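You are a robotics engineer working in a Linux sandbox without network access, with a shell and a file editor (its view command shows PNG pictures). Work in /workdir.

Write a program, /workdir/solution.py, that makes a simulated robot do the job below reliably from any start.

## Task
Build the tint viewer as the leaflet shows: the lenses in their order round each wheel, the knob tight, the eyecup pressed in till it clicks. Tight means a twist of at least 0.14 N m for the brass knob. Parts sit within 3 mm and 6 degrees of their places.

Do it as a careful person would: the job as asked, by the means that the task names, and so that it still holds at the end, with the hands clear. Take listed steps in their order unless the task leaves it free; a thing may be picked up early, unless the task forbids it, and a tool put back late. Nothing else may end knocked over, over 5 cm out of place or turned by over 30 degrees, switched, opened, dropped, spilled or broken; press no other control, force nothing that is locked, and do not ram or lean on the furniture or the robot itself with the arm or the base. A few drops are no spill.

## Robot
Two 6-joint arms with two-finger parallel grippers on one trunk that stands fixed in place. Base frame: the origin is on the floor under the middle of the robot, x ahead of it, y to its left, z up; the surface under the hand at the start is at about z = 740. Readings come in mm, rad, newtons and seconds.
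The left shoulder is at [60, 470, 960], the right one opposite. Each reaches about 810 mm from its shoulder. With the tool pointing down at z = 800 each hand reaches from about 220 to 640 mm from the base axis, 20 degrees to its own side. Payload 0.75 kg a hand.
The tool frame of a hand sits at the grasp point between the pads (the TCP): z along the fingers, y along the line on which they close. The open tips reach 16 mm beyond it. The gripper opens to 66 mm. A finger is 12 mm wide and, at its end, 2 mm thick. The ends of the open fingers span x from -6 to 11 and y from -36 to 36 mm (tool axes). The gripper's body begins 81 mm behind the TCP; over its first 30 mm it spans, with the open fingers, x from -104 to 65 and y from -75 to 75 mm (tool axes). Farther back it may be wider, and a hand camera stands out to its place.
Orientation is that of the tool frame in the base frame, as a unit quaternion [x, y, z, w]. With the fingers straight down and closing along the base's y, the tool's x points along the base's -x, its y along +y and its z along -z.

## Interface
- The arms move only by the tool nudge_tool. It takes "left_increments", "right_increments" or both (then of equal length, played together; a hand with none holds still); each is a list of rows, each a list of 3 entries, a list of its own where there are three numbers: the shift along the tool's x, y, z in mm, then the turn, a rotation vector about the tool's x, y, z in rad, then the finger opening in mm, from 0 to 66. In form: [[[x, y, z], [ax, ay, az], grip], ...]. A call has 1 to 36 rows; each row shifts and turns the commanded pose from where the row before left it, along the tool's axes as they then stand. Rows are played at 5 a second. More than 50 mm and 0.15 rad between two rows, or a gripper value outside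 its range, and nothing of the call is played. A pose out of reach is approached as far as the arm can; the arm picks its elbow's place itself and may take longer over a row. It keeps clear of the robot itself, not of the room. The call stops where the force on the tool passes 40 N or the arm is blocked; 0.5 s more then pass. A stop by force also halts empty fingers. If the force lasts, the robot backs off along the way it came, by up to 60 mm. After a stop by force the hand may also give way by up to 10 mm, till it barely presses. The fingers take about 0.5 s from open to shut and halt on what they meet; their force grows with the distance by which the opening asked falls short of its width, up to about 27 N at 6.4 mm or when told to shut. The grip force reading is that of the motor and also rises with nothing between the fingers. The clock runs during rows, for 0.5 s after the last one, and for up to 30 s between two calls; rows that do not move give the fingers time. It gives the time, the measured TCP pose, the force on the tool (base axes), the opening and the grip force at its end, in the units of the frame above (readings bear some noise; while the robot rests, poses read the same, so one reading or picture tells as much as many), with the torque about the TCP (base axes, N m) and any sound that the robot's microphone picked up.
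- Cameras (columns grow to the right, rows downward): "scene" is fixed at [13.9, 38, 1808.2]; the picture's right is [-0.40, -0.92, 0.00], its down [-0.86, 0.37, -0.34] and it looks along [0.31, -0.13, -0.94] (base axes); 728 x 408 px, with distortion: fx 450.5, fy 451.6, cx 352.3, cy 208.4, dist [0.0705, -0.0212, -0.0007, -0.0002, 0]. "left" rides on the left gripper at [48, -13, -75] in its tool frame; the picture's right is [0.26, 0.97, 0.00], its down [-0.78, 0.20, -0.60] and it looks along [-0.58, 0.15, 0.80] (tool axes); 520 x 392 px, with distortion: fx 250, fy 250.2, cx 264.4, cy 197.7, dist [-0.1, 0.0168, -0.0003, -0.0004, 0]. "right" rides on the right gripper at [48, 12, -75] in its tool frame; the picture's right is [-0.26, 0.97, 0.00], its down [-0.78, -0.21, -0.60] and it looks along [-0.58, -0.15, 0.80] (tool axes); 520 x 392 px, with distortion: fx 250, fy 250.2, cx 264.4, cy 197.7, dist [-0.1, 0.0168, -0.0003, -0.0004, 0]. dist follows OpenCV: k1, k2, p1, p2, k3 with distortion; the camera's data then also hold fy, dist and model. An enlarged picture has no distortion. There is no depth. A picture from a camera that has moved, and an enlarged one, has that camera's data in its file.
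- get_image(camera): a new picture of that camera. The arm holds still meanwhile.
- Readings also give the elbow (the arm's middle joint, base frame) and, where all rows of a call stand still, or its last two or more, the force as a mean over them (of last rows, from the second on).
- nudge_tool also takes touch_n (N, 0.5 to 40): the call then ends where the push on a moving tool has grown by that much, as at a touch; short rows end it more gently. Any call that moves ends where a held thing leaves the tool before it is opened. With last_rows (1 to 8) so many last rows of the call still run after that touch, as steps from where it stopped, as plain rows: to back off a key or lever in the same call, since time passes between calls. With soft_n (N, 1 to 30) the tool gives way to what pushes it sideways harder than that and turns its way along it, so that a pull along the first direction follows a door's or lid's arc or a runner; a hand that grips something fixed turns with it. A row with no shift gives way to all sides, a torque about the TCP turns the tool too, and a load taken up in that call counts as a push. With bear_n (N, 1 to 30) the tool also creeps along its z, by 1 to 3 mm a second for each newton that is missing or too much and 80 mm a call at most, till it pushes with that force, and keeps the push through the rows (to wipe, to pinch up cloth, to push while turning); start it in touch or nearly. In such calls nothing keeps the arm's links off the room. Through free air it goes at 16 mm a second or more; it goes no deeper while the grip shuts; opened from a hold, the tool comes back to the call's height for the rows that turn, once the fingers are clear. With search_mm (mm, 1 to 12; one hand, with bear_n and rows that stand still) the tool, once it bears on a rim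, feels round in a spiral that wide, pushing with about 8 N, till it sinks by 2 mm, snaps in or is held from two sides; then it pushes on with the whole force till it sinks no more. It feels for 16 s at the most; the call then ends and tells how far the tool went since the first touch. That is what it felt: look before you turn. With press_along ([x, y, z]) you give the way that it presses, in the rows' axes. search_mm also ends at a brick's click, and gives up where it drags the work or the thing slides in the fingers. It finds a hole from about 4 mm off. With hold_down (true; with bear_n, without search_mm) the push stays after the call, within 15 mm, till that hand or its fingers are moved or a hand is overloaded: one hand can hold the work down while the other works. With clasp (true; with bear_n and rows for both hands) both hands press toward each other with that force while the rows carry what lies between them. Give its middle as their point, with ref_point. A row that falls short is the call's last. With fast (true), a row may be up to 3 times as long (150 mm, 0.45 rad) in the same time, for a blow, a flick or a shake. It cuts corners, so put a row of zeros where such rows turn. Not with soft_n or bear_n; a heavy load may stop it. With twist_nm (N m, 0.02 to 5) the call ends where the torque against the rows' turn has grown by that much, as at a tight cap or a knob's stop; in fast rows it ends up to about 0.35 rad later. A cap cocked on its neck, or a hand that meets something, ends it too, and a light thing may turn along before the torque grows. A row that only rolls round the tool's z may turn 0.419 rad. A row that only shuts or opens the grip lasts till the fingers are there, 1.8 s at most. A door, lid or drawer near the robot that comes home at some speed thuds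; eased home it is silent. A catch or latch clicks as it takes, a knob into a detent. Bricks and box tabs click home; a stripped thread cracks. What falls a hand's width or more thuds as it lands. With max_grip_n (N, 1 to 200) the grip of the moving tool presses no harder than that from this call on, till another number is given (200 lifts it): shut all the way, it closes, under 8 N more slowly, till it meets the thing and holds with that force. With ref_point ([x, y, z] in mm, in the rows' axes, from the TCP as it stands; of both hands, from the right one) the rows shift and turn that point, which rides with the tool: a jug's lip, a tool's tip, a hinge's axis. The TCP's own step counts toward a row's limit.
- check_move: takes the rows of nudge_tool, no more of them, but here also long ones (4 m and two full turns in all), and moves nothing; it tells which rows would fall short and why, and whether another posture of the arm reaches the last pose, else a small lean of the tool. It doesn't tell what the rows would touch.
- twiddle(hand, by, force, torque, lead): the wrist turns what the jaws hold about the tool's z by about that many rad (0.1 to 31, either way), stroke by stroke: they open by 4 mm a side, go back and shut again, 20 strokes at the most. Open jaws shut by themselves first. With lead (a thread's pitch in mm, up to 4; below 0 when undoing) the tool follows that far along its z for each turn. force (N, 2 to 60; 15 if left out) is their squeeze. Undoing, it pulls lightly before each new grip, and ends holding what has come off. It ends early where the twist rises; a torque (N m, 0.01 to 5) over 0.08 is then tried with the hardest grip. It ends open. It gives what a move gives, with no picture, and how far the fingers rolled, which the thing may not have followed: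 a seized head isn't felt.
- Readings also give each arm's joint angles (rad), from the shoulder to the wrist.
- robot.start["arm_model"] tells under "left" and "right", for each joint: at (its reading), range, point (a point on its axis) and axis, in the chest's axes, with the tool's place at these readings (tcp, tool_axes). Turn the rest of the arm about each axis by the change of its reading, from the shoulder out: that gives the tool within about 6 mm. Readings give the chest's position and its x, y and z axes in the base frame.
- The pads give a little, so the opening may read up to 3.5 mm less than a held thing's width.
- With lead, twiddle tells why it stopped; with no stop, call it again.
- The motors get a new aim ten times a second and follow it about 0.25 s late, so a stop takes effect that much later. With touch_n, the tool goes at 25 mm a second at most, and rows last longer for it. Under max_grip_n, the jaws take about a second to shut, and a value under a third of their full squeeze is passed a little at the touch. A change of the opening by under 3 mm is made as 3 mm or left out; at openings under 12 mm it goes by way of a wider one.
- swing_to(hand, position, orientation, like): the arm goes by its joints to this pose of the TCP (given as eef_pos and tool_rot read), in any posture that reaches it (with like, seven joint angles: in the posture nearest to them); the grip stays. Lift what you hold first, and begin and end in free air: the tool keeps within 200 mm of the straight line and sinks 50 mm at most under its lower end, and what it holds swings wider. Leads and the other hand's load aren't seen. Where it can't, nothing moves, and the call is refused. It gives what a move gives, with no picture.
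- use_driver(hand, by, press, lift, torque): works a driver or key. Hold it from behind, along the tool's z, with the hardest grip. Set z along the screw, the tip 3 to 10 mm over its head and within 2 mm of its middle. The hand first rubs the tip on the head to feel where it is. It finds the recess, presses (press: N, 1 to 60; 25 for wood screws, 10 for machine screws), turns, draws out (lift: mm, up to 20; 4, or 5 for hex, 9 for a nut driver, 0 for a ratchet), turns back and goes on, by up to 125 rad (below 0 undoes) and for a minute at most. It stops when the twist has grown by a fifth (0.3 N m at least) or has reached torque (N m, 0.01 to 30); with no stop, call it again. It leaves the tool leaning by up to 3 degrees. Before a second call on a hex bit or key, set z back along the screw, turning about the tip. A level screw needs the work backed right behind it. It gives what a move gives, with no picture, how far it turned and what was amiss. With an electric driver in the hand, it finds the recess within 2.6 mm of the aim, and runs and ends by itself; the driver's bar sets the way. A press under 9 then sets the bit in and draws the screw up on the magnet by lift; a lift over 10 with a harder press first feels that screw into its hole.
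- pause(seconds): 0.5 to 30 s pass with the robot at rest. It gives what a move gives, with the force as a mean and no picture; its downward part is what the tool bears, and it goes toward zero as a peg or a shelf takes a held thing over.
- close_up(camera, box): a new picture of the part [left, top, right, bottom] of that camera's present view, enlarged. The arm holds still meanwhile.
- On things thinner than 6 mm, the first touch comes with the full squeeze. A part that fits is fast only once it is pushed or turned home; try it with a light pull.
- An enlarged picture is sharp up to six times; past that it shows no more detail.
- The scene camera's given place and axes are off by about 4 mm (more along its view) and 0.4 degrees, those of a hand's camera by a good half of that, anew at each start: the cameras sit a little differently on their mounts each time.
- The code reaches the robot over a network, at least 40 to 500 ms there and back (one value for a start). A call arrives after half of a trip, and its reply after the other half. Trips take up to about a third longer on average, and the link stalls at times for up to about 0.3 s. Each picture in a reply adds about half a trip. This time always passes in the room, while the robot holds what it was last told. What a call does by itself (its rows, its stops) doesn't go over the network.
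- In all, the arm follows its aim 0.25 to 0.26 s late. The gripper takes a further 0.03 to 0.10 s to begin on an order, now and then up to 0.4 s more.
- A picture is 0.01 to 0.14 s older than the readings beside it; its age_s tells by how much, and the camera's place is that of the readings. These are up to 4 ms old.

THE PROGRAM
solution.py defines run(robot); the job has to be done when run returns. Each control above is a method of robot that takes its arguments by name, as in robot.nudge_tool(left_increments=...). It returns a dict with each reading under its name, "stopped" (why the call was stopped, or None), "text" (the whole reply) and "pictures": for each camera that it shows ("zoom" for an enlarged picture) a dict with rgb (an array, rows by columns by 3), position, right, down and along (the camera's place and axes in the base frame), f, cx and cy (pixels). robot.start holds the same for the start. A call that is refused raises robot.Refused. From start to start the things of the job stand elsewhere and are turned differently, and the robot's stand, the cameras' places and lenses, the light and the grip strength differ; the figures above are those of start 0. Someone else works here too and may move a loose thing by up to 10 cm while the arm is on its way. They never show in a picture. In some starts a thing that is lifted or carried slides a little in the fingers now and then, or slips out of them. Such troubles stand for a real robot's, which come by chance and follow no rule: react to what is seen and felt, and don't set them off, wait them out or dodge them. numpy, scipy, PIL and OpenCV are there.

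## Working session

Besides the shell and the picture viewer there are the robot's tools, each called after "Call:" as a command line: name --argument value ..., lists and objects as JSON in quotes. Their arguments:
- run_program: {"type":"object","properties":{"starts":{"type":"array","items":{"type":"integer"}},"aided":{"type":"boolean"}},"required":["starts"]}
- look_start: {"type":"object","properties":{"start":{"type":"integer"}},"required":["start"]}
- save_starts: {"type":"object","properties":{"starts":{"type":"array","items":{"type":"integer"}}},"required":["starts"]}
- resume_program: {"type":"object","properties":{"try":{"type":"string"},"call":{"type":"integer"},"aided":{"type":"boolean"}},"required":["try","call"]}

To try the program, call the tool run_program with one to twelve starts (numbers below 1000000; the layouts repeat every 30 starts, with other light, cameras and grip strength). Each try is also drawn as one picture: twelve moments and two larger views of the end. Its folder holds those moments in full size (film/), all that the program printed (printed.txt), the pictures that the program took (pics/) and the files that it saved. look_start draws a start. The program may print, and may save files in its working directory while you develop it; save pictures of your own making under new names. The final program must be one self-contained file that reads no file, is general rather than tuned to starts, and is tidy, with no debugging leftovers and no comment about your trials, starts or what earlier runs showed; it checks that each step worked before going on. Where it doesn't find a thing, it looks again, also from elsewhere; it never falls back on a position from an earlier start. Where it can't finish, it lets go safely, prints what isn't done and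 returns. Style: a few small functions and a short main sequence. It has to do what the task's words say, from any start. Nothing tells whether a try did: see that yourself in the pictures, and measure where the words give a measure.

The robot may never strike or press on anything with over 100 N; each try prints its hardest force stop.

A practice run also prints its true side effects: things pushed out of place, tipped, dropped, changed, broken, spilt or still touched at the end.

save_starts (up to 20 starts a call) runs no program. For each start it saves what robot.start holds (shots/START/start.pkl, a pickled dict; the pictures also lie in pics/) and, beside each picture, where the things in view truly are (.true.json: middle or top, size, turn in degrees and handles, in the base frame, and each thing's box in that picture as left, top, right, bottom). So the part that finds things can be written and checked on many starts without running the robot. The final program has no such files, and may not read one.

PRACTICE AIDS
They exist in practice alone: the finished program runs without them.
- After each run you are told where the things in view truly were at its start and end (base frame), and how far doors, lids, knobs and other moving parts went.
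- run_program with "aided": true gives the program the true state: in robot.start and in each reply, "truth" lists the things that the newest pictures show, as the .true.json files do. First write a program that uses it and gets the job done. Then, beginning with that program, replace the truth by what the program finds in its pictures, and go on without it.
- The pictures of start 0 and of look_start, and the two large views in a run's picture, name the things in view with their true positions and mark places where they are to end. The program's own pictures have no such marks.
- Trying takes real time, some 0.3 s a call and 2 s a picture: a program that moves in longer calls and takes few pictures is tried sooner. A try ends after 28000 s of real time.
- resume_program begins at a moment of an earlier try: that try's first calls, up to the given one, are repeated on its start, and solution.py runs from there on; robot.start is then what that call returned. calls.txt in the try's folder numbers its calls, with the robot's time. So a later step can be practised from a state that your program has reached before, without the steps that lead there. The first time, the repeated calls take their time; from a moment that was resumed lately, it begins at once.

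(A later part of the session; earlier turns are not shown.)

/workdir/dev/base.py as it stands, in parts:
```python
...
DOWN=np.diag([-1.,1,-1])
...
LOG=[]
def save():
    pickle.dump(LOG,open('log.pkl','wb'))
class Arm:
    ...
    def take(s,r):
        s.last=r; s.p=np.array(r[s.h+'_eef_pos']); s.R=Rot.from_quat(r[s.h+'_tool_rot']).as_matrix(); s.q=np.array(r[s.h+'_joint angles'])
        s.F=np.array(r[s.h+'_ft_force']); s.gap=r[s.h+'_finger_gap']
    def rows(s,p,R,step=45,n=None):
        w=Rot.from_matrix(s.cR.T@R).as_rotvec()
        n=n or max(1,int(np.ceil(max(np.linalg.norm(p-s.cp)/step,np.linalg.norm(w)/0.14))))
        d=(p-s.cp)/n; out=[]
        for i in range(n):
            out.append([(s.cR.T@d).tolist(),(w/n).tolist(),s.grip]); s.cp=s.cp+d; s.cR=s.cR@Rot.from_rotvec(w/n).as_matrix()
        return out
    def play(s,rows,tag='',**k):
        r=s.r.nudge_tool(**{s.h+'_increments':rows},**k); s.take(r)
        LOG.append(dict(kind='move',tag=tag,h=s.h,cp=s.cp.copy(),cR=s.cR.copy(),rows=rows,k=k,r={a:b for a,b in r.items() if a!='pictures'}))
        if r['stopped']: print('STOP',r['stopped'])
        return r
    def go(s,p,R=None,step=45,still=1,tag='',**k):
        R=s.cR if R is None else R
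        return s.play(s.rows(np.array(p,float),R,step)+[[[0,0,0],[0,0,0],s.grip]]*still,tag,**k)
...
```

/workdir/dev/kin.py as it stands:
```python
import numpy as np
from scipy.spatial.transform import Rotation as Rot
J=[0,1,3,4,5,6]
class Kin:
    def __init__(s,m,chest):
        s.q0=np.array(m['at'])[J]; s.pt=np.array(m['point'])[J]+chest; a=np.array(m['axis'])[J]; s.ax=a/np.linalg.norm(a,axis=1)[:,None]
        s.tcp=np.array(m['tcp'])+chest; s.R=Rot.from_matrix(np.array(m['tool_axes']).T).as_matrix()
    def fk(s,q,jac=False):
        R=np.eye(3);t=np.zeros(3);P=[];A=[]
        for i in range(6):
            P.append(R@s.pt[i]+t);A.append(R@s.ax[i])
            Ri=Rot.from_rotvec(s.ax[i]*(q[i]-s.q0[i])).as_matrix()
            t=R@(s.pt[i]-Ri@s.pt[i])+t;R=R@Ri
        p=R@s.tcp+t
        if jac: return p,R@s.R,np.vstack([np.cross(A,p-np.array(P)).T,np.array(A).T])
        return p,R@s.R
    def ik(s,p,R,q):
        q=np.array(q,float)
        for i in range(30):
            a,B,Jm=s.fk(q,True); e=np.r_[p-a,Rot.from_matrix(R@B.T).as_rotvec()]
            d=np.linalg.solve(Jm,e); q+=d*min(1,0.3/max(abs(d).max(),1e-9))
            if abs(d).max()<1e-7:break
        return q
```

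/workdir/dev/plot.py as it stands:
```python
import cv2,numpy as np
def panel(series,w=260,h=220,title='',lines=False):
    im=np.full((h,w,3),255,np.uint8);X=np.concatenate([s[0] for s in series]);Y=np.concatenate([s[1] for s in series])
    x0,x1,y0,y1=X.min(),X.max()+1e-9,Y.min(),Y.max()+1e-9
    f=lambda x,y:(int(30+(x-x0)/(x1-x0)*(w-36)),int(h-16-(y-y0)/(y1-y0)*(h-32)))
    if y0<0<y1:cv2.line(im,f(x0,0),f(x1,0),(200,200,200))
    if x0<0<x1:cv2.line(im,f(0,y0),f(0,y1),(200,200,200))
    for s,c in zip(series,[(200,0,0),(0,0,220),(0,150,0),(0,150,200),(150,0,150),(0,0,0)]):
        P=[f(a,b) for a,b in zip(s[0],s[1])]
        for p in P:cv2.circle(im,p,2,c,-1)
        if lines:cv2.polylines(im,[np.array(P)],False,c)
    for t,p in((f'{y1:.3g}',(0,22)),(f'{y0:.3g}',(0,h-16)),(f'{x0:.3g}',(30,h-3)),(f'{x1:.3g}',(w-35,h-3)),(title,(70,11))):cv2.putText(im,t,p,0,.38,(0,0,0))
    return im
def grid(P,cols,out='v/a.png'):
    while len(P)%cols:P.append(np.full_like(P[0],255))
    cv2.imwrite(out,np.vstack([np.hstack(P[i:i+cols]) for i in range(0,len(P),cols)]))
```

View /workdir/v/a.png

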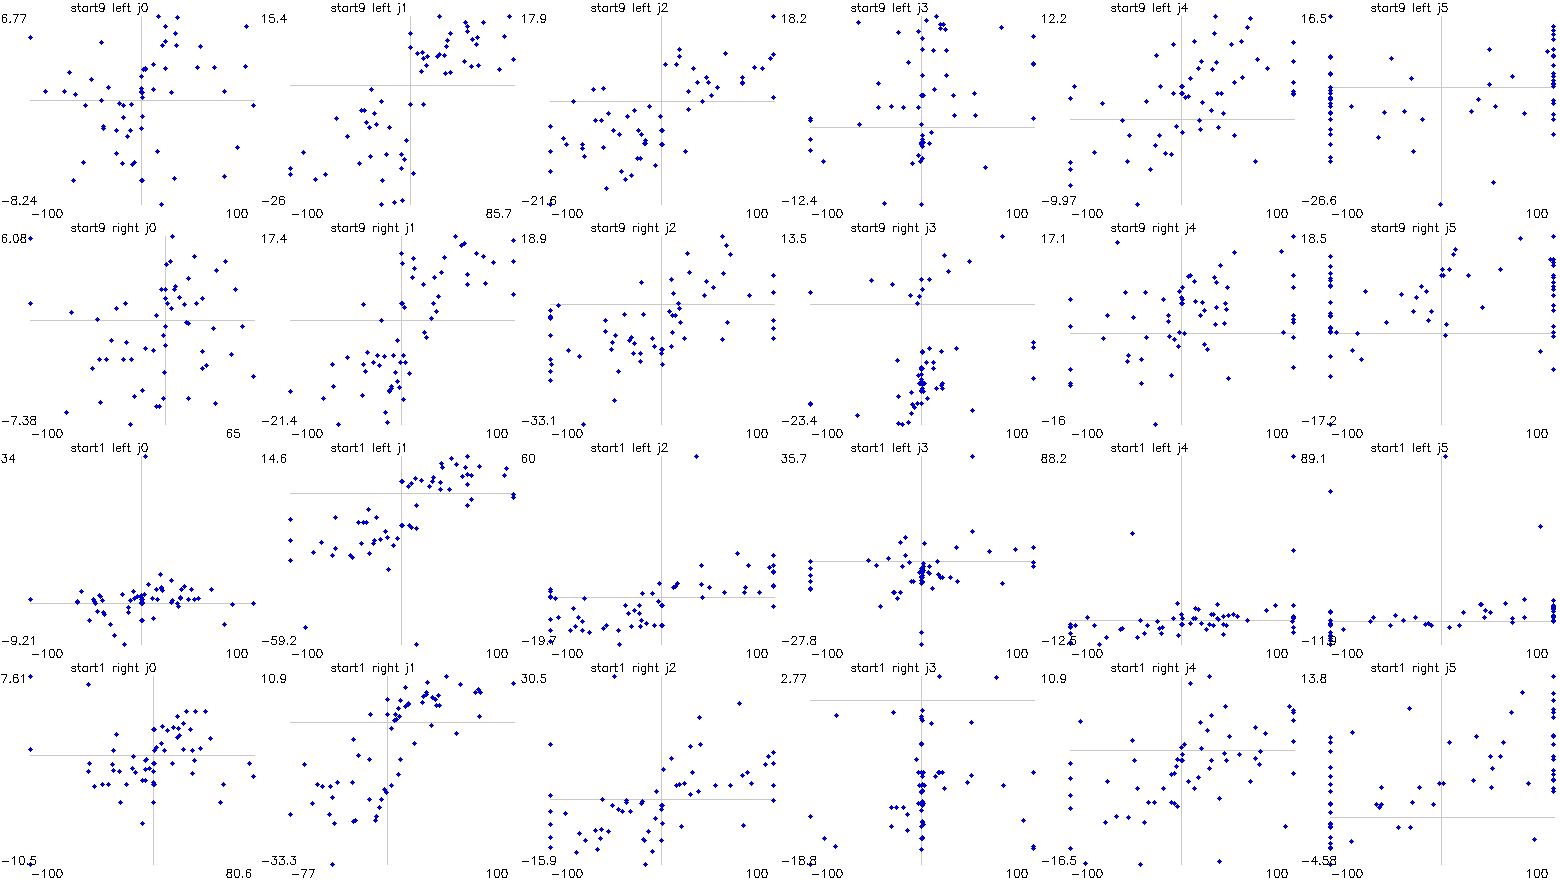

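```bash
cd /workdir; cat dev/base.py dev/kin.py - > solution.py <<'EOF'
def run(robot):
    LOG.append(dict(kind='start',start={k:v for k,v in robot.start.items()}))
    h='left';A=Arm(robot,h);K=Kin(robot.start['arm_model'][h],np.array([0,0,960.]))
    Z=lambda n:[[[0,0,0],[0,0,0],66]]*n
    for P in ([400,20,900],[340,300,860]):
        A.go(P,DOWN,still=3);q0=K.ik(A.cp,A.cR,A.q[J])
        amp=np.array([14,32,32,22,22,22])*1e-3
        seq=list(np.linspace(0,1,7))+list(np.linspace(1,-1,25))+list(np.linspace(-1,1,25))+list(np.linspace(1,0,7))
        for s in seq:
            p,R=K.fk(q0+amp*s);A.go(p,R,still=1,tag='hyst')
        for k in range(10):
            s=[1.5,-1.5][k%2];p,R=K.fk(q0+amp*s);A.play(A.rows(p,R,n=1+k//2)+Z(k%3),tag='step');A.play(Z(3),tag='after')
    for P in ([400,20,900],[402,20,900],[402,22,897],[380,50,897]):
        r=robot.swing_to(hand=h,position=P,orientation=[0,1,0,0]);A.take(r);A.cp=np.array(P,float);A.cR=DOWN;print(P,r['t'],A.p,r[h+'_tool_rot'],A.F)
        A.play(Z(3),tag='swing');print(A.p,A.F)
    save()
EOF
```

```text
(no output)
```

Call:
run_program --starts '[9]' --aided true

```text
start 9: the program crashed; ended at 69 s after 68 calls; force stops 0; side effects: none; picture: runs/006_start9/film.png
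truly, at the start (base frame, mm): tint viewer base middle [388.0, 70.0, 787.0], turned -93.0 degrees; white spacer middle [289.0, 234.0, 755.0], turned -90.0 degrees; white spacer middle [359.0, 234.0, 755.0], turned -90.0 degrees; white spacer middle [289.0, -94.0, 755.0], turned -90.0 degrees; lens wheel middle [483.0, 380.0, 754.0], turned -90.0 degrees; red tint lens middle [357.0, -224.0, 752.0], turned -90.0 degrees; orange tint lens middle [274.0, 494.0, 747.0], turned 168.0 degrees; yellow tint lens middle [287.0, -156.0, 752.0], turned -90.0 degrees; green tint lens middle [357.0, 296.0, 752.0], turned -90.0 degrees; brown tint lens middle [284.0, 388.0, 752.0], turned -156.0 degrees; grey tint lens middle [357.0, -292.0, 752.0], turned -90.0 degrees; lens wheel middle [483.0, -240.0, 754.0], turned -90.0 degrees; blue tint lens middle [357.0, 432.0, 752.0], turned -90.0 degrees; teal tint lens middle [287.0, -292.0, 752.0], turned -90.0 degrees; cream tint lens middle [357.0, 364.0, 752.0], turned -90.0 degrees; pink tint lens middle [357.0, -156.0, 752.0], turned -90.0 degrees
truly, at the end (base frame, mm): tint viewer base middle [388.0, 70.0, 787.0], turned -93.0 degrees; white spacer middle [289.0, 234.0, 755.0], turned -90.0 degrees; white spacer middle [359.0, 234.0, 755.0], turned -90.0 degrees; white spacer middle [289.0, -94.0, 755.0], turned -90.0 degrees; lens wheel middle [483.0, 380.0, 754.0], turned -90.0 degrees; red tint lens middle [357.0, -224.0, 752.0], turned -90.0 degrees; orange tint lens middle [274.0, 494.0, 747.0], turned 168.0 degrees; yellow tint lens middle [287.0, -156.0, 752.0], turned -90.0 degrees; green tint lens middle [357.0, 296.0, 752.0], turned -90.0 degrees; brown tint lens middle [284.0, 388.0, 752.0], turned -156.0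 degrees; grey tint lens middle [357.0, -292.0, 752.0], turned -90.0 degrees; lens wheel middle [483.0, -240.0, 754.0], turned -90.0 degrees; blue tint lens middle [357.0, 432.0, 752.0], turned -90.0 degrees; teal tint lens middle [287.0, -292.0, 752.0], turned -90.0 degrees; cream tint lens middle [357.0, 364.0, 752.0], turned -90.0 degrees; pink tint lens middle [357.0, -156.0, 752.0], turned -90.0 degrees
Traceback (most recent call last):
  File "solution.py", line 80, in run
    s=[1.5,-1.5][k%2];p,R=K.fk(q0+amp*s);A.play(A.rows(p,R,n=1+k//2)+Z(k%3),tag='step');A.play(Z(3),tag='after')
                                         ~~~~~~^^^^^^^^^^^^^^^^^^^^^^^^^^^^^^^^^^^^^^^^
  File "solution.py", line 25, in play
    r=s.r.nudge_tool(**{s.h+'_increments':rows},**k); s.take(r)
Refused: row 1 steps farther than a row can; nothing moved
```

```bash
cd /workdir; cat > /tmp/t.py <<'EOF'
import sys;sys.path.insert(0,'dev')
from kin import *;import pickle
from plot import *
np.set_printoptions(suppress=True,precision=1,linewidth=200)
L=pickle.load(open(f'runs/006_start9/log.pkl','rb'));S=L[0]['start'];h='left';K=Kin(S['arm_model'][h],np.array([0,0,960.]))
D=[]
for e in L[1:]:
    r=e['r'];q=np.array(r[h+'_joint angles'])[J];qc=K.ik(e['cp'],e['cR'],q);Jm=K.fk(q,True)[2]
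    tau=Jm.T@np.r_[np.array(r[h+'_ft_force'])*1e-3,r[h+'_torque']];D.append((e['tag'],q,qc,tau))
    if e['tag'] in('step','after','swing') and len(D)>100 or e['tag']=='swing':print(e['tag'],len(e['rows']),(qc-q)*1e3)
H=[d for d in D if d[0]=='hyst'];P=[]
for G in(H[:64],H[64:]):
    q,qc,tau=(np.array([d[k] for d in G]) for k in(1,2,3))
    P+=[panel([((qc[:,j]-qc[0,j])*1e3,(q[:,j]-qc[0,j])*1e3)],lines=True,title=f'q vs qc {j}') for j in range(6)]
    P+=[panel([((qc[:,j]-q[:,j])*1e3,tau[:,j])],title=f'tau vs e {j}') for j in range(6)]
grid(P,6)
EOF
python3 /tmp/t.py; cat runs/006_start9/printed.txt
```

```text
Traceback (most recent call last):
  File "solution.py", line 80, in run
    s=[1.5,-1.5][k%2];p,R=K.fk(q0+amp*s);A.play(A.rows(p,R,n=1+k//2)+Z(k%3),tag='step');A.play(Z(3),tag='after')
                                         ~~~~~~^^^^^^^^^^^^^^^^^^^^^^^^^^^^^^^^^^^^^^^^
  File "solution.py", line 25, in play
    r=s.r.nudge_tool(**{s.h+'_increments':rows},**k); s.take(r)
Refused: row 1 steps farther than a row can; nothing movedTraceback (most recent call last):
  File "/tmp/t.py", line 5, in <module>
    L=pickle.load(open(f'runs/006_start9/log.pkl','rb'));S=L[0]['start'];h='left';K=Kin(S['arm_model'][h],np.array([0,0,960.]))
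                  ~~~~^^^^^^^^^^^^^^^^^^^^^^^^^^^^^^^^^
FileNotFoundError: [Errno 2] No such file or directory: 'runs/006_start9/log.pkl'
```

View /workdir/v/a.png

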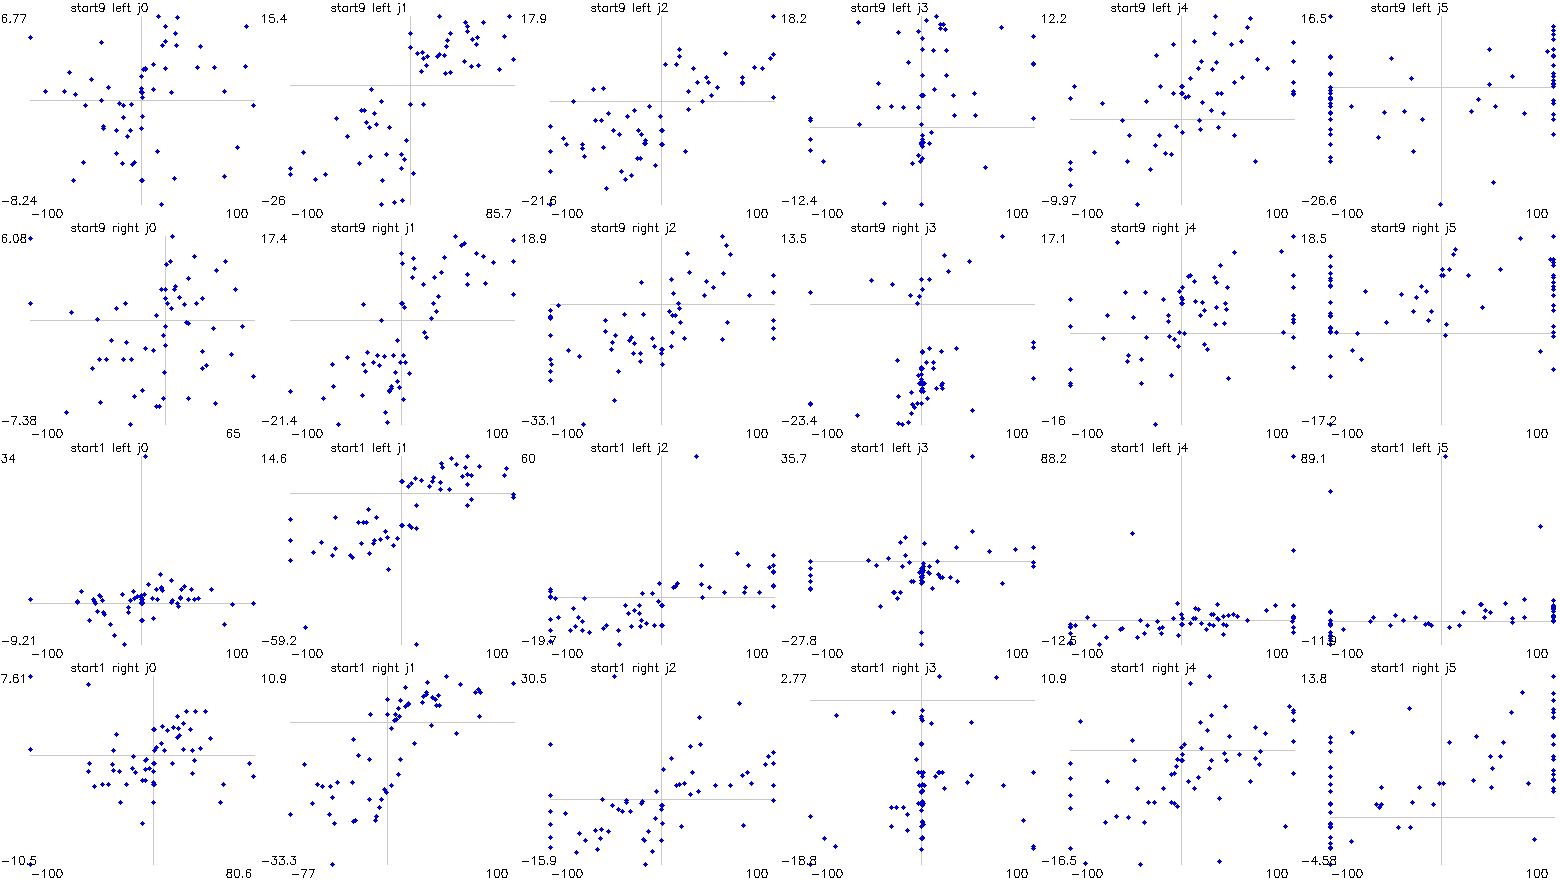

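```bash
cd /workdir; sed -i 's/s=\[1.5,-1.5\]\[k%2\]/s=[1.0,-1.0][k%2]/; s/n=1+k\/\/2/n=2+k\/\/2*2/' solution.py; sed -i 's/006_start9/007_start9/' /tmp/t.py
```

```text
(no output)
```

Call:
run_program --starts '[9]' --aided true

```text
start 9: the program crashed; ended at 199 s after 171 calls; force stops 0; side effects: none; picture: runs/007_start9/film.png
truly, at the start (base frame, mm): tint viewer base middle [388.0, 70.0, 787.0], turned -93.0 degrees; white spacer middle [289.0, 234.0, 755.0], turned -90.0 degrees; white spacer middle [359.0, 234.0, 755.0], turned -90.0 degrees; white spacer middle [289.0, -94.0, 755.0], turned -90.0 degrees; lens wheel middle [483.0, 380.0, 754.0], turned -90.0 degrees; red tint lens middle [357.0, -224.0, 752.0], turned -90.0 degrees; orange tint lens middle [274.0, 494.0, 747.0], turned 168.0 degrees; yellow tint lens middle [287.0, -156.0, 752.0], turned -90.0 degrees; green tint lens middle [357.0, 296.0, 752.0], turned -90.0 degrees; brown tint lens middle [284.0, 388.0, 752.0], turned -156.0 degrees; grey tint lens middle [357.0, -292.0, 752.0], turned -90.0 degrees; lens wheel middle [483.0, -240.0, 754.0], turned -90.0 degrees; blue tint lens middle [357.0, 432.0, 752.0], turned -90.0 degrees; teal tint lens middle [287.0, -292.0, 752.0], turned -90.0 degrees; cream tint lens middle [357.0, 364.0, 752.0], turned -90.0 degrees; pink tint lens middle [357.0, -156.0, 752.0], turned -90.0 degrees
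truly, at the end (base frame, mm): tint viewer base middle [388.0, 70.0, 787.0], turned -93.0 degrees; white spacer middle [289.0, 234.0, 755.0], turned -90.0 degrees; white spacer middle [359.0, 234.0, 755.0], turned -90.0 degrees; white spacer middle [289.0, -94.0, 755.0], turned -90.0 degrees; lens wheel middle [483.0, 380.0, 754.0], turned -90.0 degrees; red tint lens middle [357.0, -224.0, 752.0], turned -90.0 degrees; orange tint lens middle [274.0, 494.0, 747.0], turned 168.0 degrees; yellow tint lens middle [287.0, -156.0, 752.0], turned -90.0 degrees; green tint lens middle [357.0, 296.0, 752.0], turned -90.0 degrees; brown tint lens middle [284.0, 388.0, 752.0], turned -156.0 degrees; grey tint lens middle [357.0, -292.0, 752.0], turned -90.0 degrees; lens wheel middle [483.0, -240.0, 754.0], turned -90.0 degrees; blue tint lens middle [357.0, 432.0, 752.0], turned -90.0 degrees; teal tint lens middle [287.0, -292.0, 752.0], turned -90.0 degrees; cream tint lens middle [357.0, 364.0, 752.0], turned -90.0 degrees; pink tint lens middle [357.0, -156.0, 752.0], turned -90.0 degrees
Traceback (most recent call last):
  File "solution.py", line 82, in run
    r=robot.swing_to(hand=h,position=P,orientation=[0,1,0,0]);A.take(r);A.cp=np.array(P,float);A.cR=DOWN;print(P,r['t'],A.p,r[h+'_tool_rot'],A.F)
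Refused: it found no way there; nothing moved
```

```bash
cd /workdir; python3 /tmp/t.py
```

```text
Traceback (most recent call last):
  File "/tmp/t.py", line 5, in <module>
    L=pickle.load(open(f'runs/007_start9/log.pkl','rb'));S=L[0]['start'];h='left';K=Kin(S['arm_model'][h],np.array([0,0,960.]))
                  ~~~~^^^^^^^^^^^^^^^^^^^^^^^^^^^^^^^^^
FileNotFoundError: [Errno 2] No such file or directory: 'runs/007_start9/log.pkl'
```

```bash
cd /workdir; python3 - <<'EOF'
s=open('solution.py').read()
s=s.replace("def run(robot):\n","def run(robot):\n    try: main(robot)\n    finally: save()\ndef main(robot):\n    Arm(robot,'right').go([330,-400,1000],DOWN)\n")
open('solution.py','w').write(s)
EOF
sed -i 's/007_start9/008_start9/' /tmp/t.py
```

```text
(no output)
```

Call:
run_program --starts '[9]' --aided true

```text
start 9: the program ran to its end; ended at 215 s after 179 calls; force stops 0; side effects: none; picture: runs/008_start9/film.png
truly, at the start (base frame, mm): tint viewer base middle [388.0, 70.0, 787.0], turned -93.0 degrees; white spacer middle [289.0, 234.0, 755.0], turned -90.0 degrees; white spacer middle [359.0, 234.0, 755.0], turned -90.0 degrees; white spacer middle [289.0, -94.0, 755.0], turned -90.0 degrees; lens wheel middle [483.0, 380.0, 754.0], turned -90.0 degrees; red tint lens middle [357.0, -224.0, 752.0], turned -90.0 degrees; orange tint lens middle [274.0, 494.0, 747.0], turned 168.0 degrees; yellow tint lens middle [287.0, -156.0, 752.0], turned -90.0 degrees; green tint lens middle [357.0, 296.0, 752.0], turned -90.0 degrees; brown tint lens middle [284.0, 388.0, 752.0], turned -156.0 degrees; grey tint lens middle [357.0, -292.0, 752.0], turned -90.0 degrees; lens wheel middle [483.0, -240.0, 754.0],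 turned -90.0 degrees; blue tint lens middle [357.0, 432.0, 752.0], turned -90.0 degrees; teal tint lens middle [287.0, -292.0, 752.0], turned -90.0 degrees; cream tint lens middle [357.0, 364.0, 752.0], turned -90.0 degrees; pink tint lens middle [357.0, -156.0, 752.0], turned -90.0 degrees
truly, at the end (base frame, mm): tint viewer base middle [388.0, 70.0, 787.0], turned -93.0 degrees; white spacer middle [289.0, 234.0, 755.0], turned -90.0 degrees; white spacer middle [359.0, 234.0, 755.0], turned -90.0 degrees; white spacer middle [289.0, -94.0, 755.0], turned -90.0 degrees; lens wheel middle [483.0, 380.0, 754.0], turned -90.0 degrees; red tint lens middle [357.0, -224.0, 752.0], turned -90.0 degrees; orange tint lens middle [274.0, 494.0, 747.0], turned 168.0 degrees; yellow tint lens middle [287.0, -156.0, 752.0], turned -90.0 degrees; green tint lens middle [357.0, 296.0, 752.0], turned -90.0 degrees; brown tint lens middle [284.0, 388.0, 752.0], turned -156.0 degrees; grey tint lens middle [357.0, -292.0, 752.0], turned -90.0 degrees; lens wheel middle [483.0, -240.0, 754.0], turned -90.0 degrees; blue tint lens middle [357.0, 432.0, 752.0], turned -90.0 degrees; teal tint lens middle [287.0, -292.0, 752.0], turned -90.0 degrees; cream tint lens middle [357.0, 364.0, 752.0], turned -90.0 degrees; pink tint lens middle [357.0, -156.0, 752.0], turned -90.0 degrees
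[400, 20, 900] 206.9 [398.6  22.6 891.7] [0.003, 1.0, 0.006, -0.003] [-3.   4.9 -0.5]
[398.7  22.6 891.7] [-2.9  4.4 -1.5]
[402, 20, 900] 208.9 [399.4  21.2 891.1] [0.003, 1.0, 0.007, -0.003] [-3.2  5.   0. ]
[399.4  21.2 891.2] [-3.7  4.   0.5]
[402, 22, 897] 211.0 [399.2  22.9 885. ] [0.002, 1.0, 0.01, -0.006] [ 1.5 -3.5  0.5]
[399.2  23.  884.8] [ 1.7 -2.7  0.6]
[380, 50, 897] 213.4 [377.4  52.2 876.8] [0.003, 1.0, 0.016, -0.01] [ 3.2 -4.4 -0.6]
[377.   52.7 876.5] [ 3.2 -4.6  0. ]
```

```bash
cd /workdir; sed -i "s/S=L\[0\]\['start'\]/L=L[1:];S=L[0]['start']/" /tmp/t.py; python3 /tmp/t.py
```

```text
step 2 [ 2.6  3.5 11.1 10.4  0.7 -4.5]
after 3 [ 2.6  1.5 11.1  8.4 -1.3 -2.5]
step 3 [-4.4 -9.5 -5.9  4.4 -6.3 -8.5]
after 3 [-4.4 -9.5 -5.9  4.4 -6.3 -8.5]
step 6 [ 9.6 12.5  7.1  8.4  0.7  7.5]
after 3 [ 9.6 12.5  7.1  8.4  0.7  7.5]
step 4 [-2.4 -7.5 -5.9  2.4 -8.3 -1.5]
after 3 [-2.4 -7.5 -5.9  2.4 -8.3 -1.5]
step 7 [ 6.6  7.5  7.1  8.4  3.7 -0.5]
after 3 [ 6.6  7.5  7.1  8.4  3.7 -0.5]
step 8 [ -2.4 -11.5  -2.9   2.4  -5.3  -2.5]
after 3 [ -2.4 -11.5  -2.9   2.4  -5.3  -2.5]
step 8 [6.6 5.5 6.1 8.4 7.7 1.5]
after 3 [6.6 5.5 6.1 8.4 7.7 1.5]
step 9 [ -2.4  -9.5 -10.9   2.4   0.7  -2.5]
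after 3 [ -2.4  -9.5 -10.9   2.4   0.7  -2.5]
step 12 [ 2.6 10.5  4.1 10.4  5.7 -4.5]
after 3 [ 2.6  8.5  4.1 10.4  5.7 -4.5]
step 10 [ -4.4 -13.5  -7.9   2.4  -1.3  -4.5]
after 3 [ -4.4 -13.5  -7.9   2.4  -1.3  -4.5]
swing 3 [  0.7  -1.9 -24.4   2.6  11.5   4.9]
swing 3 [ -2.1  -4.5 -21.3   2.6  11.    2. ]
swing 3 [ -3.3 -15.2 -11.9   2.5   5.3  -0.1]
swing 3 [ -2.3 -34.   -6.6   2.6   2.8   3.7]
```

```bash
cd /workdir && ls -R src dev runs | head -100 && cat src/a_geo.py src/b_shapes.py
```

```text
dev:
base.py
calib1.py
calib2.py
kin.py
meas.py
plot.py
sheet.py

runs:
002_start0
003_start0
004_start0
005_start1
005_start9
006_start9
007_start9
008_start9

runs/002_start0:
calls.txt
film
film.png
pics
printed.txt
solution.py

runs/002_start0/film:
00_0s.png
01_0s.png
02_0s.png
03_0s.png
04_0s.png
05_0s.png
06_3s.png
07_3s.png
08_3s.png
09_3s.png
10_3s.png
11_3s.png

runs/002_start0/pics:
000_left.json
000_left.png
000_right.json
000_right.png
000_scene.json
000_scene.png
001_zoom.json
001_zoom.png
002_zoom.json
002_zoom.png
003_zoom.json
003_zoom.png
004_zoom.json
004_zoom.png
005_zoom.json
005_zoom.png
006_zoom.json
006_zoom.png
007_zoom.json
007_zoom.png
008_zoom.json
008_zoom.png
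009_zoom.json
009_zoom.png
010_zoom.json
010_zoom.png

runs/003_start0:
calls.txt
film
film.png
pics
printed.txt
solution.py

runs/003_start0/film:
00_0s.png
01_5s.png
02_11s.png
03_16s.png
04_21s.png
05_26s.png
06_36s.png
07_41s.png
08_46s.png
09_51s.png
10_58s.png
11_59s.png

runs/003_start0/pics:
000_left.json
000_left.png
000_right.json
000_right.png
000_scene.json
000_scene.png
076_left.json
076_left.png
"""Builds the tint viewer with two soft arms, guided by the hand cameras. Lengths in mm, angles in rad."""
import itertools

import cv2
import numpy as np
from scipy.optimize import linear_sum_assignment
from scipy.spatial.transform import Rotation

inv, norm = np.linalg.inv, np.linalg.norm


# ---------------------------------------------------------------- frames

def frame(shift=(0, 0, 0), turn=(0, 0, 0)):
    """A 4 x 4 pose from a shift and a rotation vector."""
    T = np.eye(4)
    T[:3, :3] = cv2.Rodrigues(np.array(turn, float))[0]
    T[:3, 3] = shift
    return T


def upright(x, y, z, yaw=0.0):
    return frame((x, y, z), (0, 0, yaw))


def moved(T, points):
    return np.asarray(points, float) @ T[:3, :3].T + T[:3, 3]


def stepped(T, step):
    """T shifted, and turned about its own origin, by six numbers in the outer axes."""
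    out = frame(T[:3, 3] + step[:3], step[3:])
    out[:3, :3] = out[:3, :3] @ T[:3, :3]
    return out


def difference(A, B):
    """The step that takes pose B to pose A."""
    return np.r_[A[:3, 3] - B[:3, 3], Rotation.from_matrix(A[:3, :3] @ B[:3, :3].T).as_rotvec()]


def heading(T):
    return np.arctan2(T[1, 0], T[0, 0])


def tilt(T):
    return np.arccos(np.clip(T[2, 2], -1, 1))


def wrapped(angle, period=2 * np.pi):
    return (angle + period / 2) % period - period / 2


def polar(radius, angle):
    return np.array([radius * np.cos(angle), radius * np.sin(angle)])


# ---------------------------------------------------------------- shapes

def arc(x, y, z, r, start=0.0, end=2 * np.pi):
    """Points and tangents along a level arc."""
    n = int(np.clip(r * 2.5, 20, 120) * (end - start) / (2 * np.pi)) + 1
    a = start + (np.arange(n) + 0.5) * (end - start) / n
    return np.c_[x + r * np.cos(a), y + r * np.sin(a), z + 0 * a, -np.sin(a), np.cos(a), 0 * a]


def line(a, b, spacing=4.0):
    a, b = np.array(a, float), np.array(b, float)
    n = max(3, int(norm(b - a) / spacing))
    share = (np.arange(n)[:, None] + 0.5) / n
    return np.c_[a + (b - a) * share, np.tile((b - a) / norm(b - a), (n, 1))]


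def outline(x0, x1, half, z, corner=0.0):
    """The edges of a level rectangle with rounded corners."""
    parts = [line((x0 + corner, s * half, z), (x1 - corner, s * half, z)) for s in (-1, 1)]
    parts += [line((x, corner - half, z), (x, half - corner, z)) for x in (x0, x1)]
    centres = [(x1 - corner, half - corner), (x0 + corner, half - corner),
               (x0 + corner, corner - half), (x1 - corner, corner - half)]
    parts += [arc(*c, z, corner, k * np.pi / 2, (k + 1) * np.pi / 2) for k, c in enumerate(centres) if corner]
    return np.vstack(parts)


class Shape:
    """A part as fixed edges plus upright drums (x, y, r, z0, z1, holes) that have side edges and hide things."""

    def __init__(self, edges, drums, sides=True):
        self.fixed, self.drums, self.sides = np.vstack(edges), drums, sides

    def edges(self, eye):
        parts = [self.fixed]
        for x, y, r, z0, z1, _ in self.drums if self.sides else ():
            away = eye[:2] - (x, y)
            if norm(away) > 1.3 * r and z1 - z0 > 6:
                for s in (-1, 1):
                    p = (x, y) + polar(r, np.arctan2(away[1], away[0]) + s * np.arccos(r / norm(away)))
                    parts.append(line((*p, z0 + 1), (*p, z1 - 1), 2.5))
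        return np.vstack(parts)

    def hides(self, points, eye, margin=-0.35):
        """Which of the points, in the part's frame, lie behind it as seen from the eye."""
        hidden = np.zeros(len(points), bool)
        ray = eye - points
        rise = np.where(abs(ray[:, 2]) < 1e-6, 1e-6, ray[:, 2])
        for x, y, r, z0, z1, holes in self.drums:
            span = np.sort([(z0 - margin - points[:, 2]) / rise, (z1 + margin - points[:, 2]) / rise], 0).clip(0, 1)
            a, b = (points[:, :2] + ray[:, :2] * s[:, None] for s in span)
            share = (((x, y) - a) * (b - a)).sum(1) / (((b - a) ** 2).sum(1) + 1e-9)
            hit = (span[1] > span[0]) & (norm(a + (b - a) * share.clip(0, 1)[:, None] - (x, y), axis=1) < r + margin)
            for hx, hy, hr in holes:
                hit &= np.maximum(norm(a - (hx, hy), axis=1), norm(b - (hx, hy), axis=1)) > hr - margin
            hidden |= hit
        return hidden


SEATS = [polar(54, k * np.pi / 3) for k in range(6)]
POST = 97.0
BASE = Shape([outline(-75, 115, 75, 0), outline(36.5, 72.3, 17.8, 0), arc(0, 0, 0, 5), arc(POST, 0, 0, 8),
              arc(0, 0, 80, 3.1), arc(POST, 0, 60.3, 8), arc(POST, 0, 73, 3)],
             [(0, 0, 5, 0, 68, []), (0, 0, 3.7, 68, 80, []), (POST, 0, 8, 0, 60.4, []), (POST, 0, 4, 60.4, 73, [])])
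WHEEL = Shape([arc(0, 0, 4.7, 80), arc(0, 0, 0.2, 79.9), arc(0, 0, 17.8, 14.9), arc(0, 0, 17.7, 5.3)]
              + [arc(*c, z, r) for c in SEATS for z, r in ((4.6, 17.25), (0.4, 17.3))],
              [(0, 0, 80, 0, 5, [(*c, 17.2) for c in SEATS]), (0, 0, 15, 5, 18, [])])
LENS = Shape([arc(0, 0, 13.8, 19.75), arc(0, 0, 14, 15.45), arc(0, 0, 12.3, 14), arc(0, 0, 5.5, 20)],
             [(0, 0, 20, 5.2, 14, [(0, 0, 15.3)]), (0, 0, 16.6, 0.8, 5.2, [])])
SPACER = Shape([arc(0, 0, 7.75, 12.85), arc(0, 0, 7.05, 5.3), arc(0, 0, 0.3, 13)], [(0, 0, 13, 0, 8, [(0, 0, 6)])])
KNOB = Shape([arc(0, 0, 12, 13.5), arc(0, 0, 10.5, 15), arc(0, 0, 0, 14.7)], [(0, 0, 15, 0, 10.6, [])])
EYECUP = Shape([arc(0, 0, 30.7, 20.6), arc(0, 0, 31, 18.4), arc(0, 0, 5.3, 21)],
               [(0, 0, 21, 5.2, 31, []), (0, 0, 17, 0.8, 5.2, [])])
BRIDGE_HOLES = [(0, 0, 5.1), (54, 0, 17.2), (POST, 0, 4.3)]
BRIDGE = Shape([outline(-15.3, 110.9, 22.9, 7.8, 14.3)] + [arc(x, y, 7.7, r) for x, y, r in BRIDGE_HOLES],
               [(x, 0, 23, 0, 8, BRIDGE_HOLES) for x in np.linspace(6, 90, 8)], sides=False)
```

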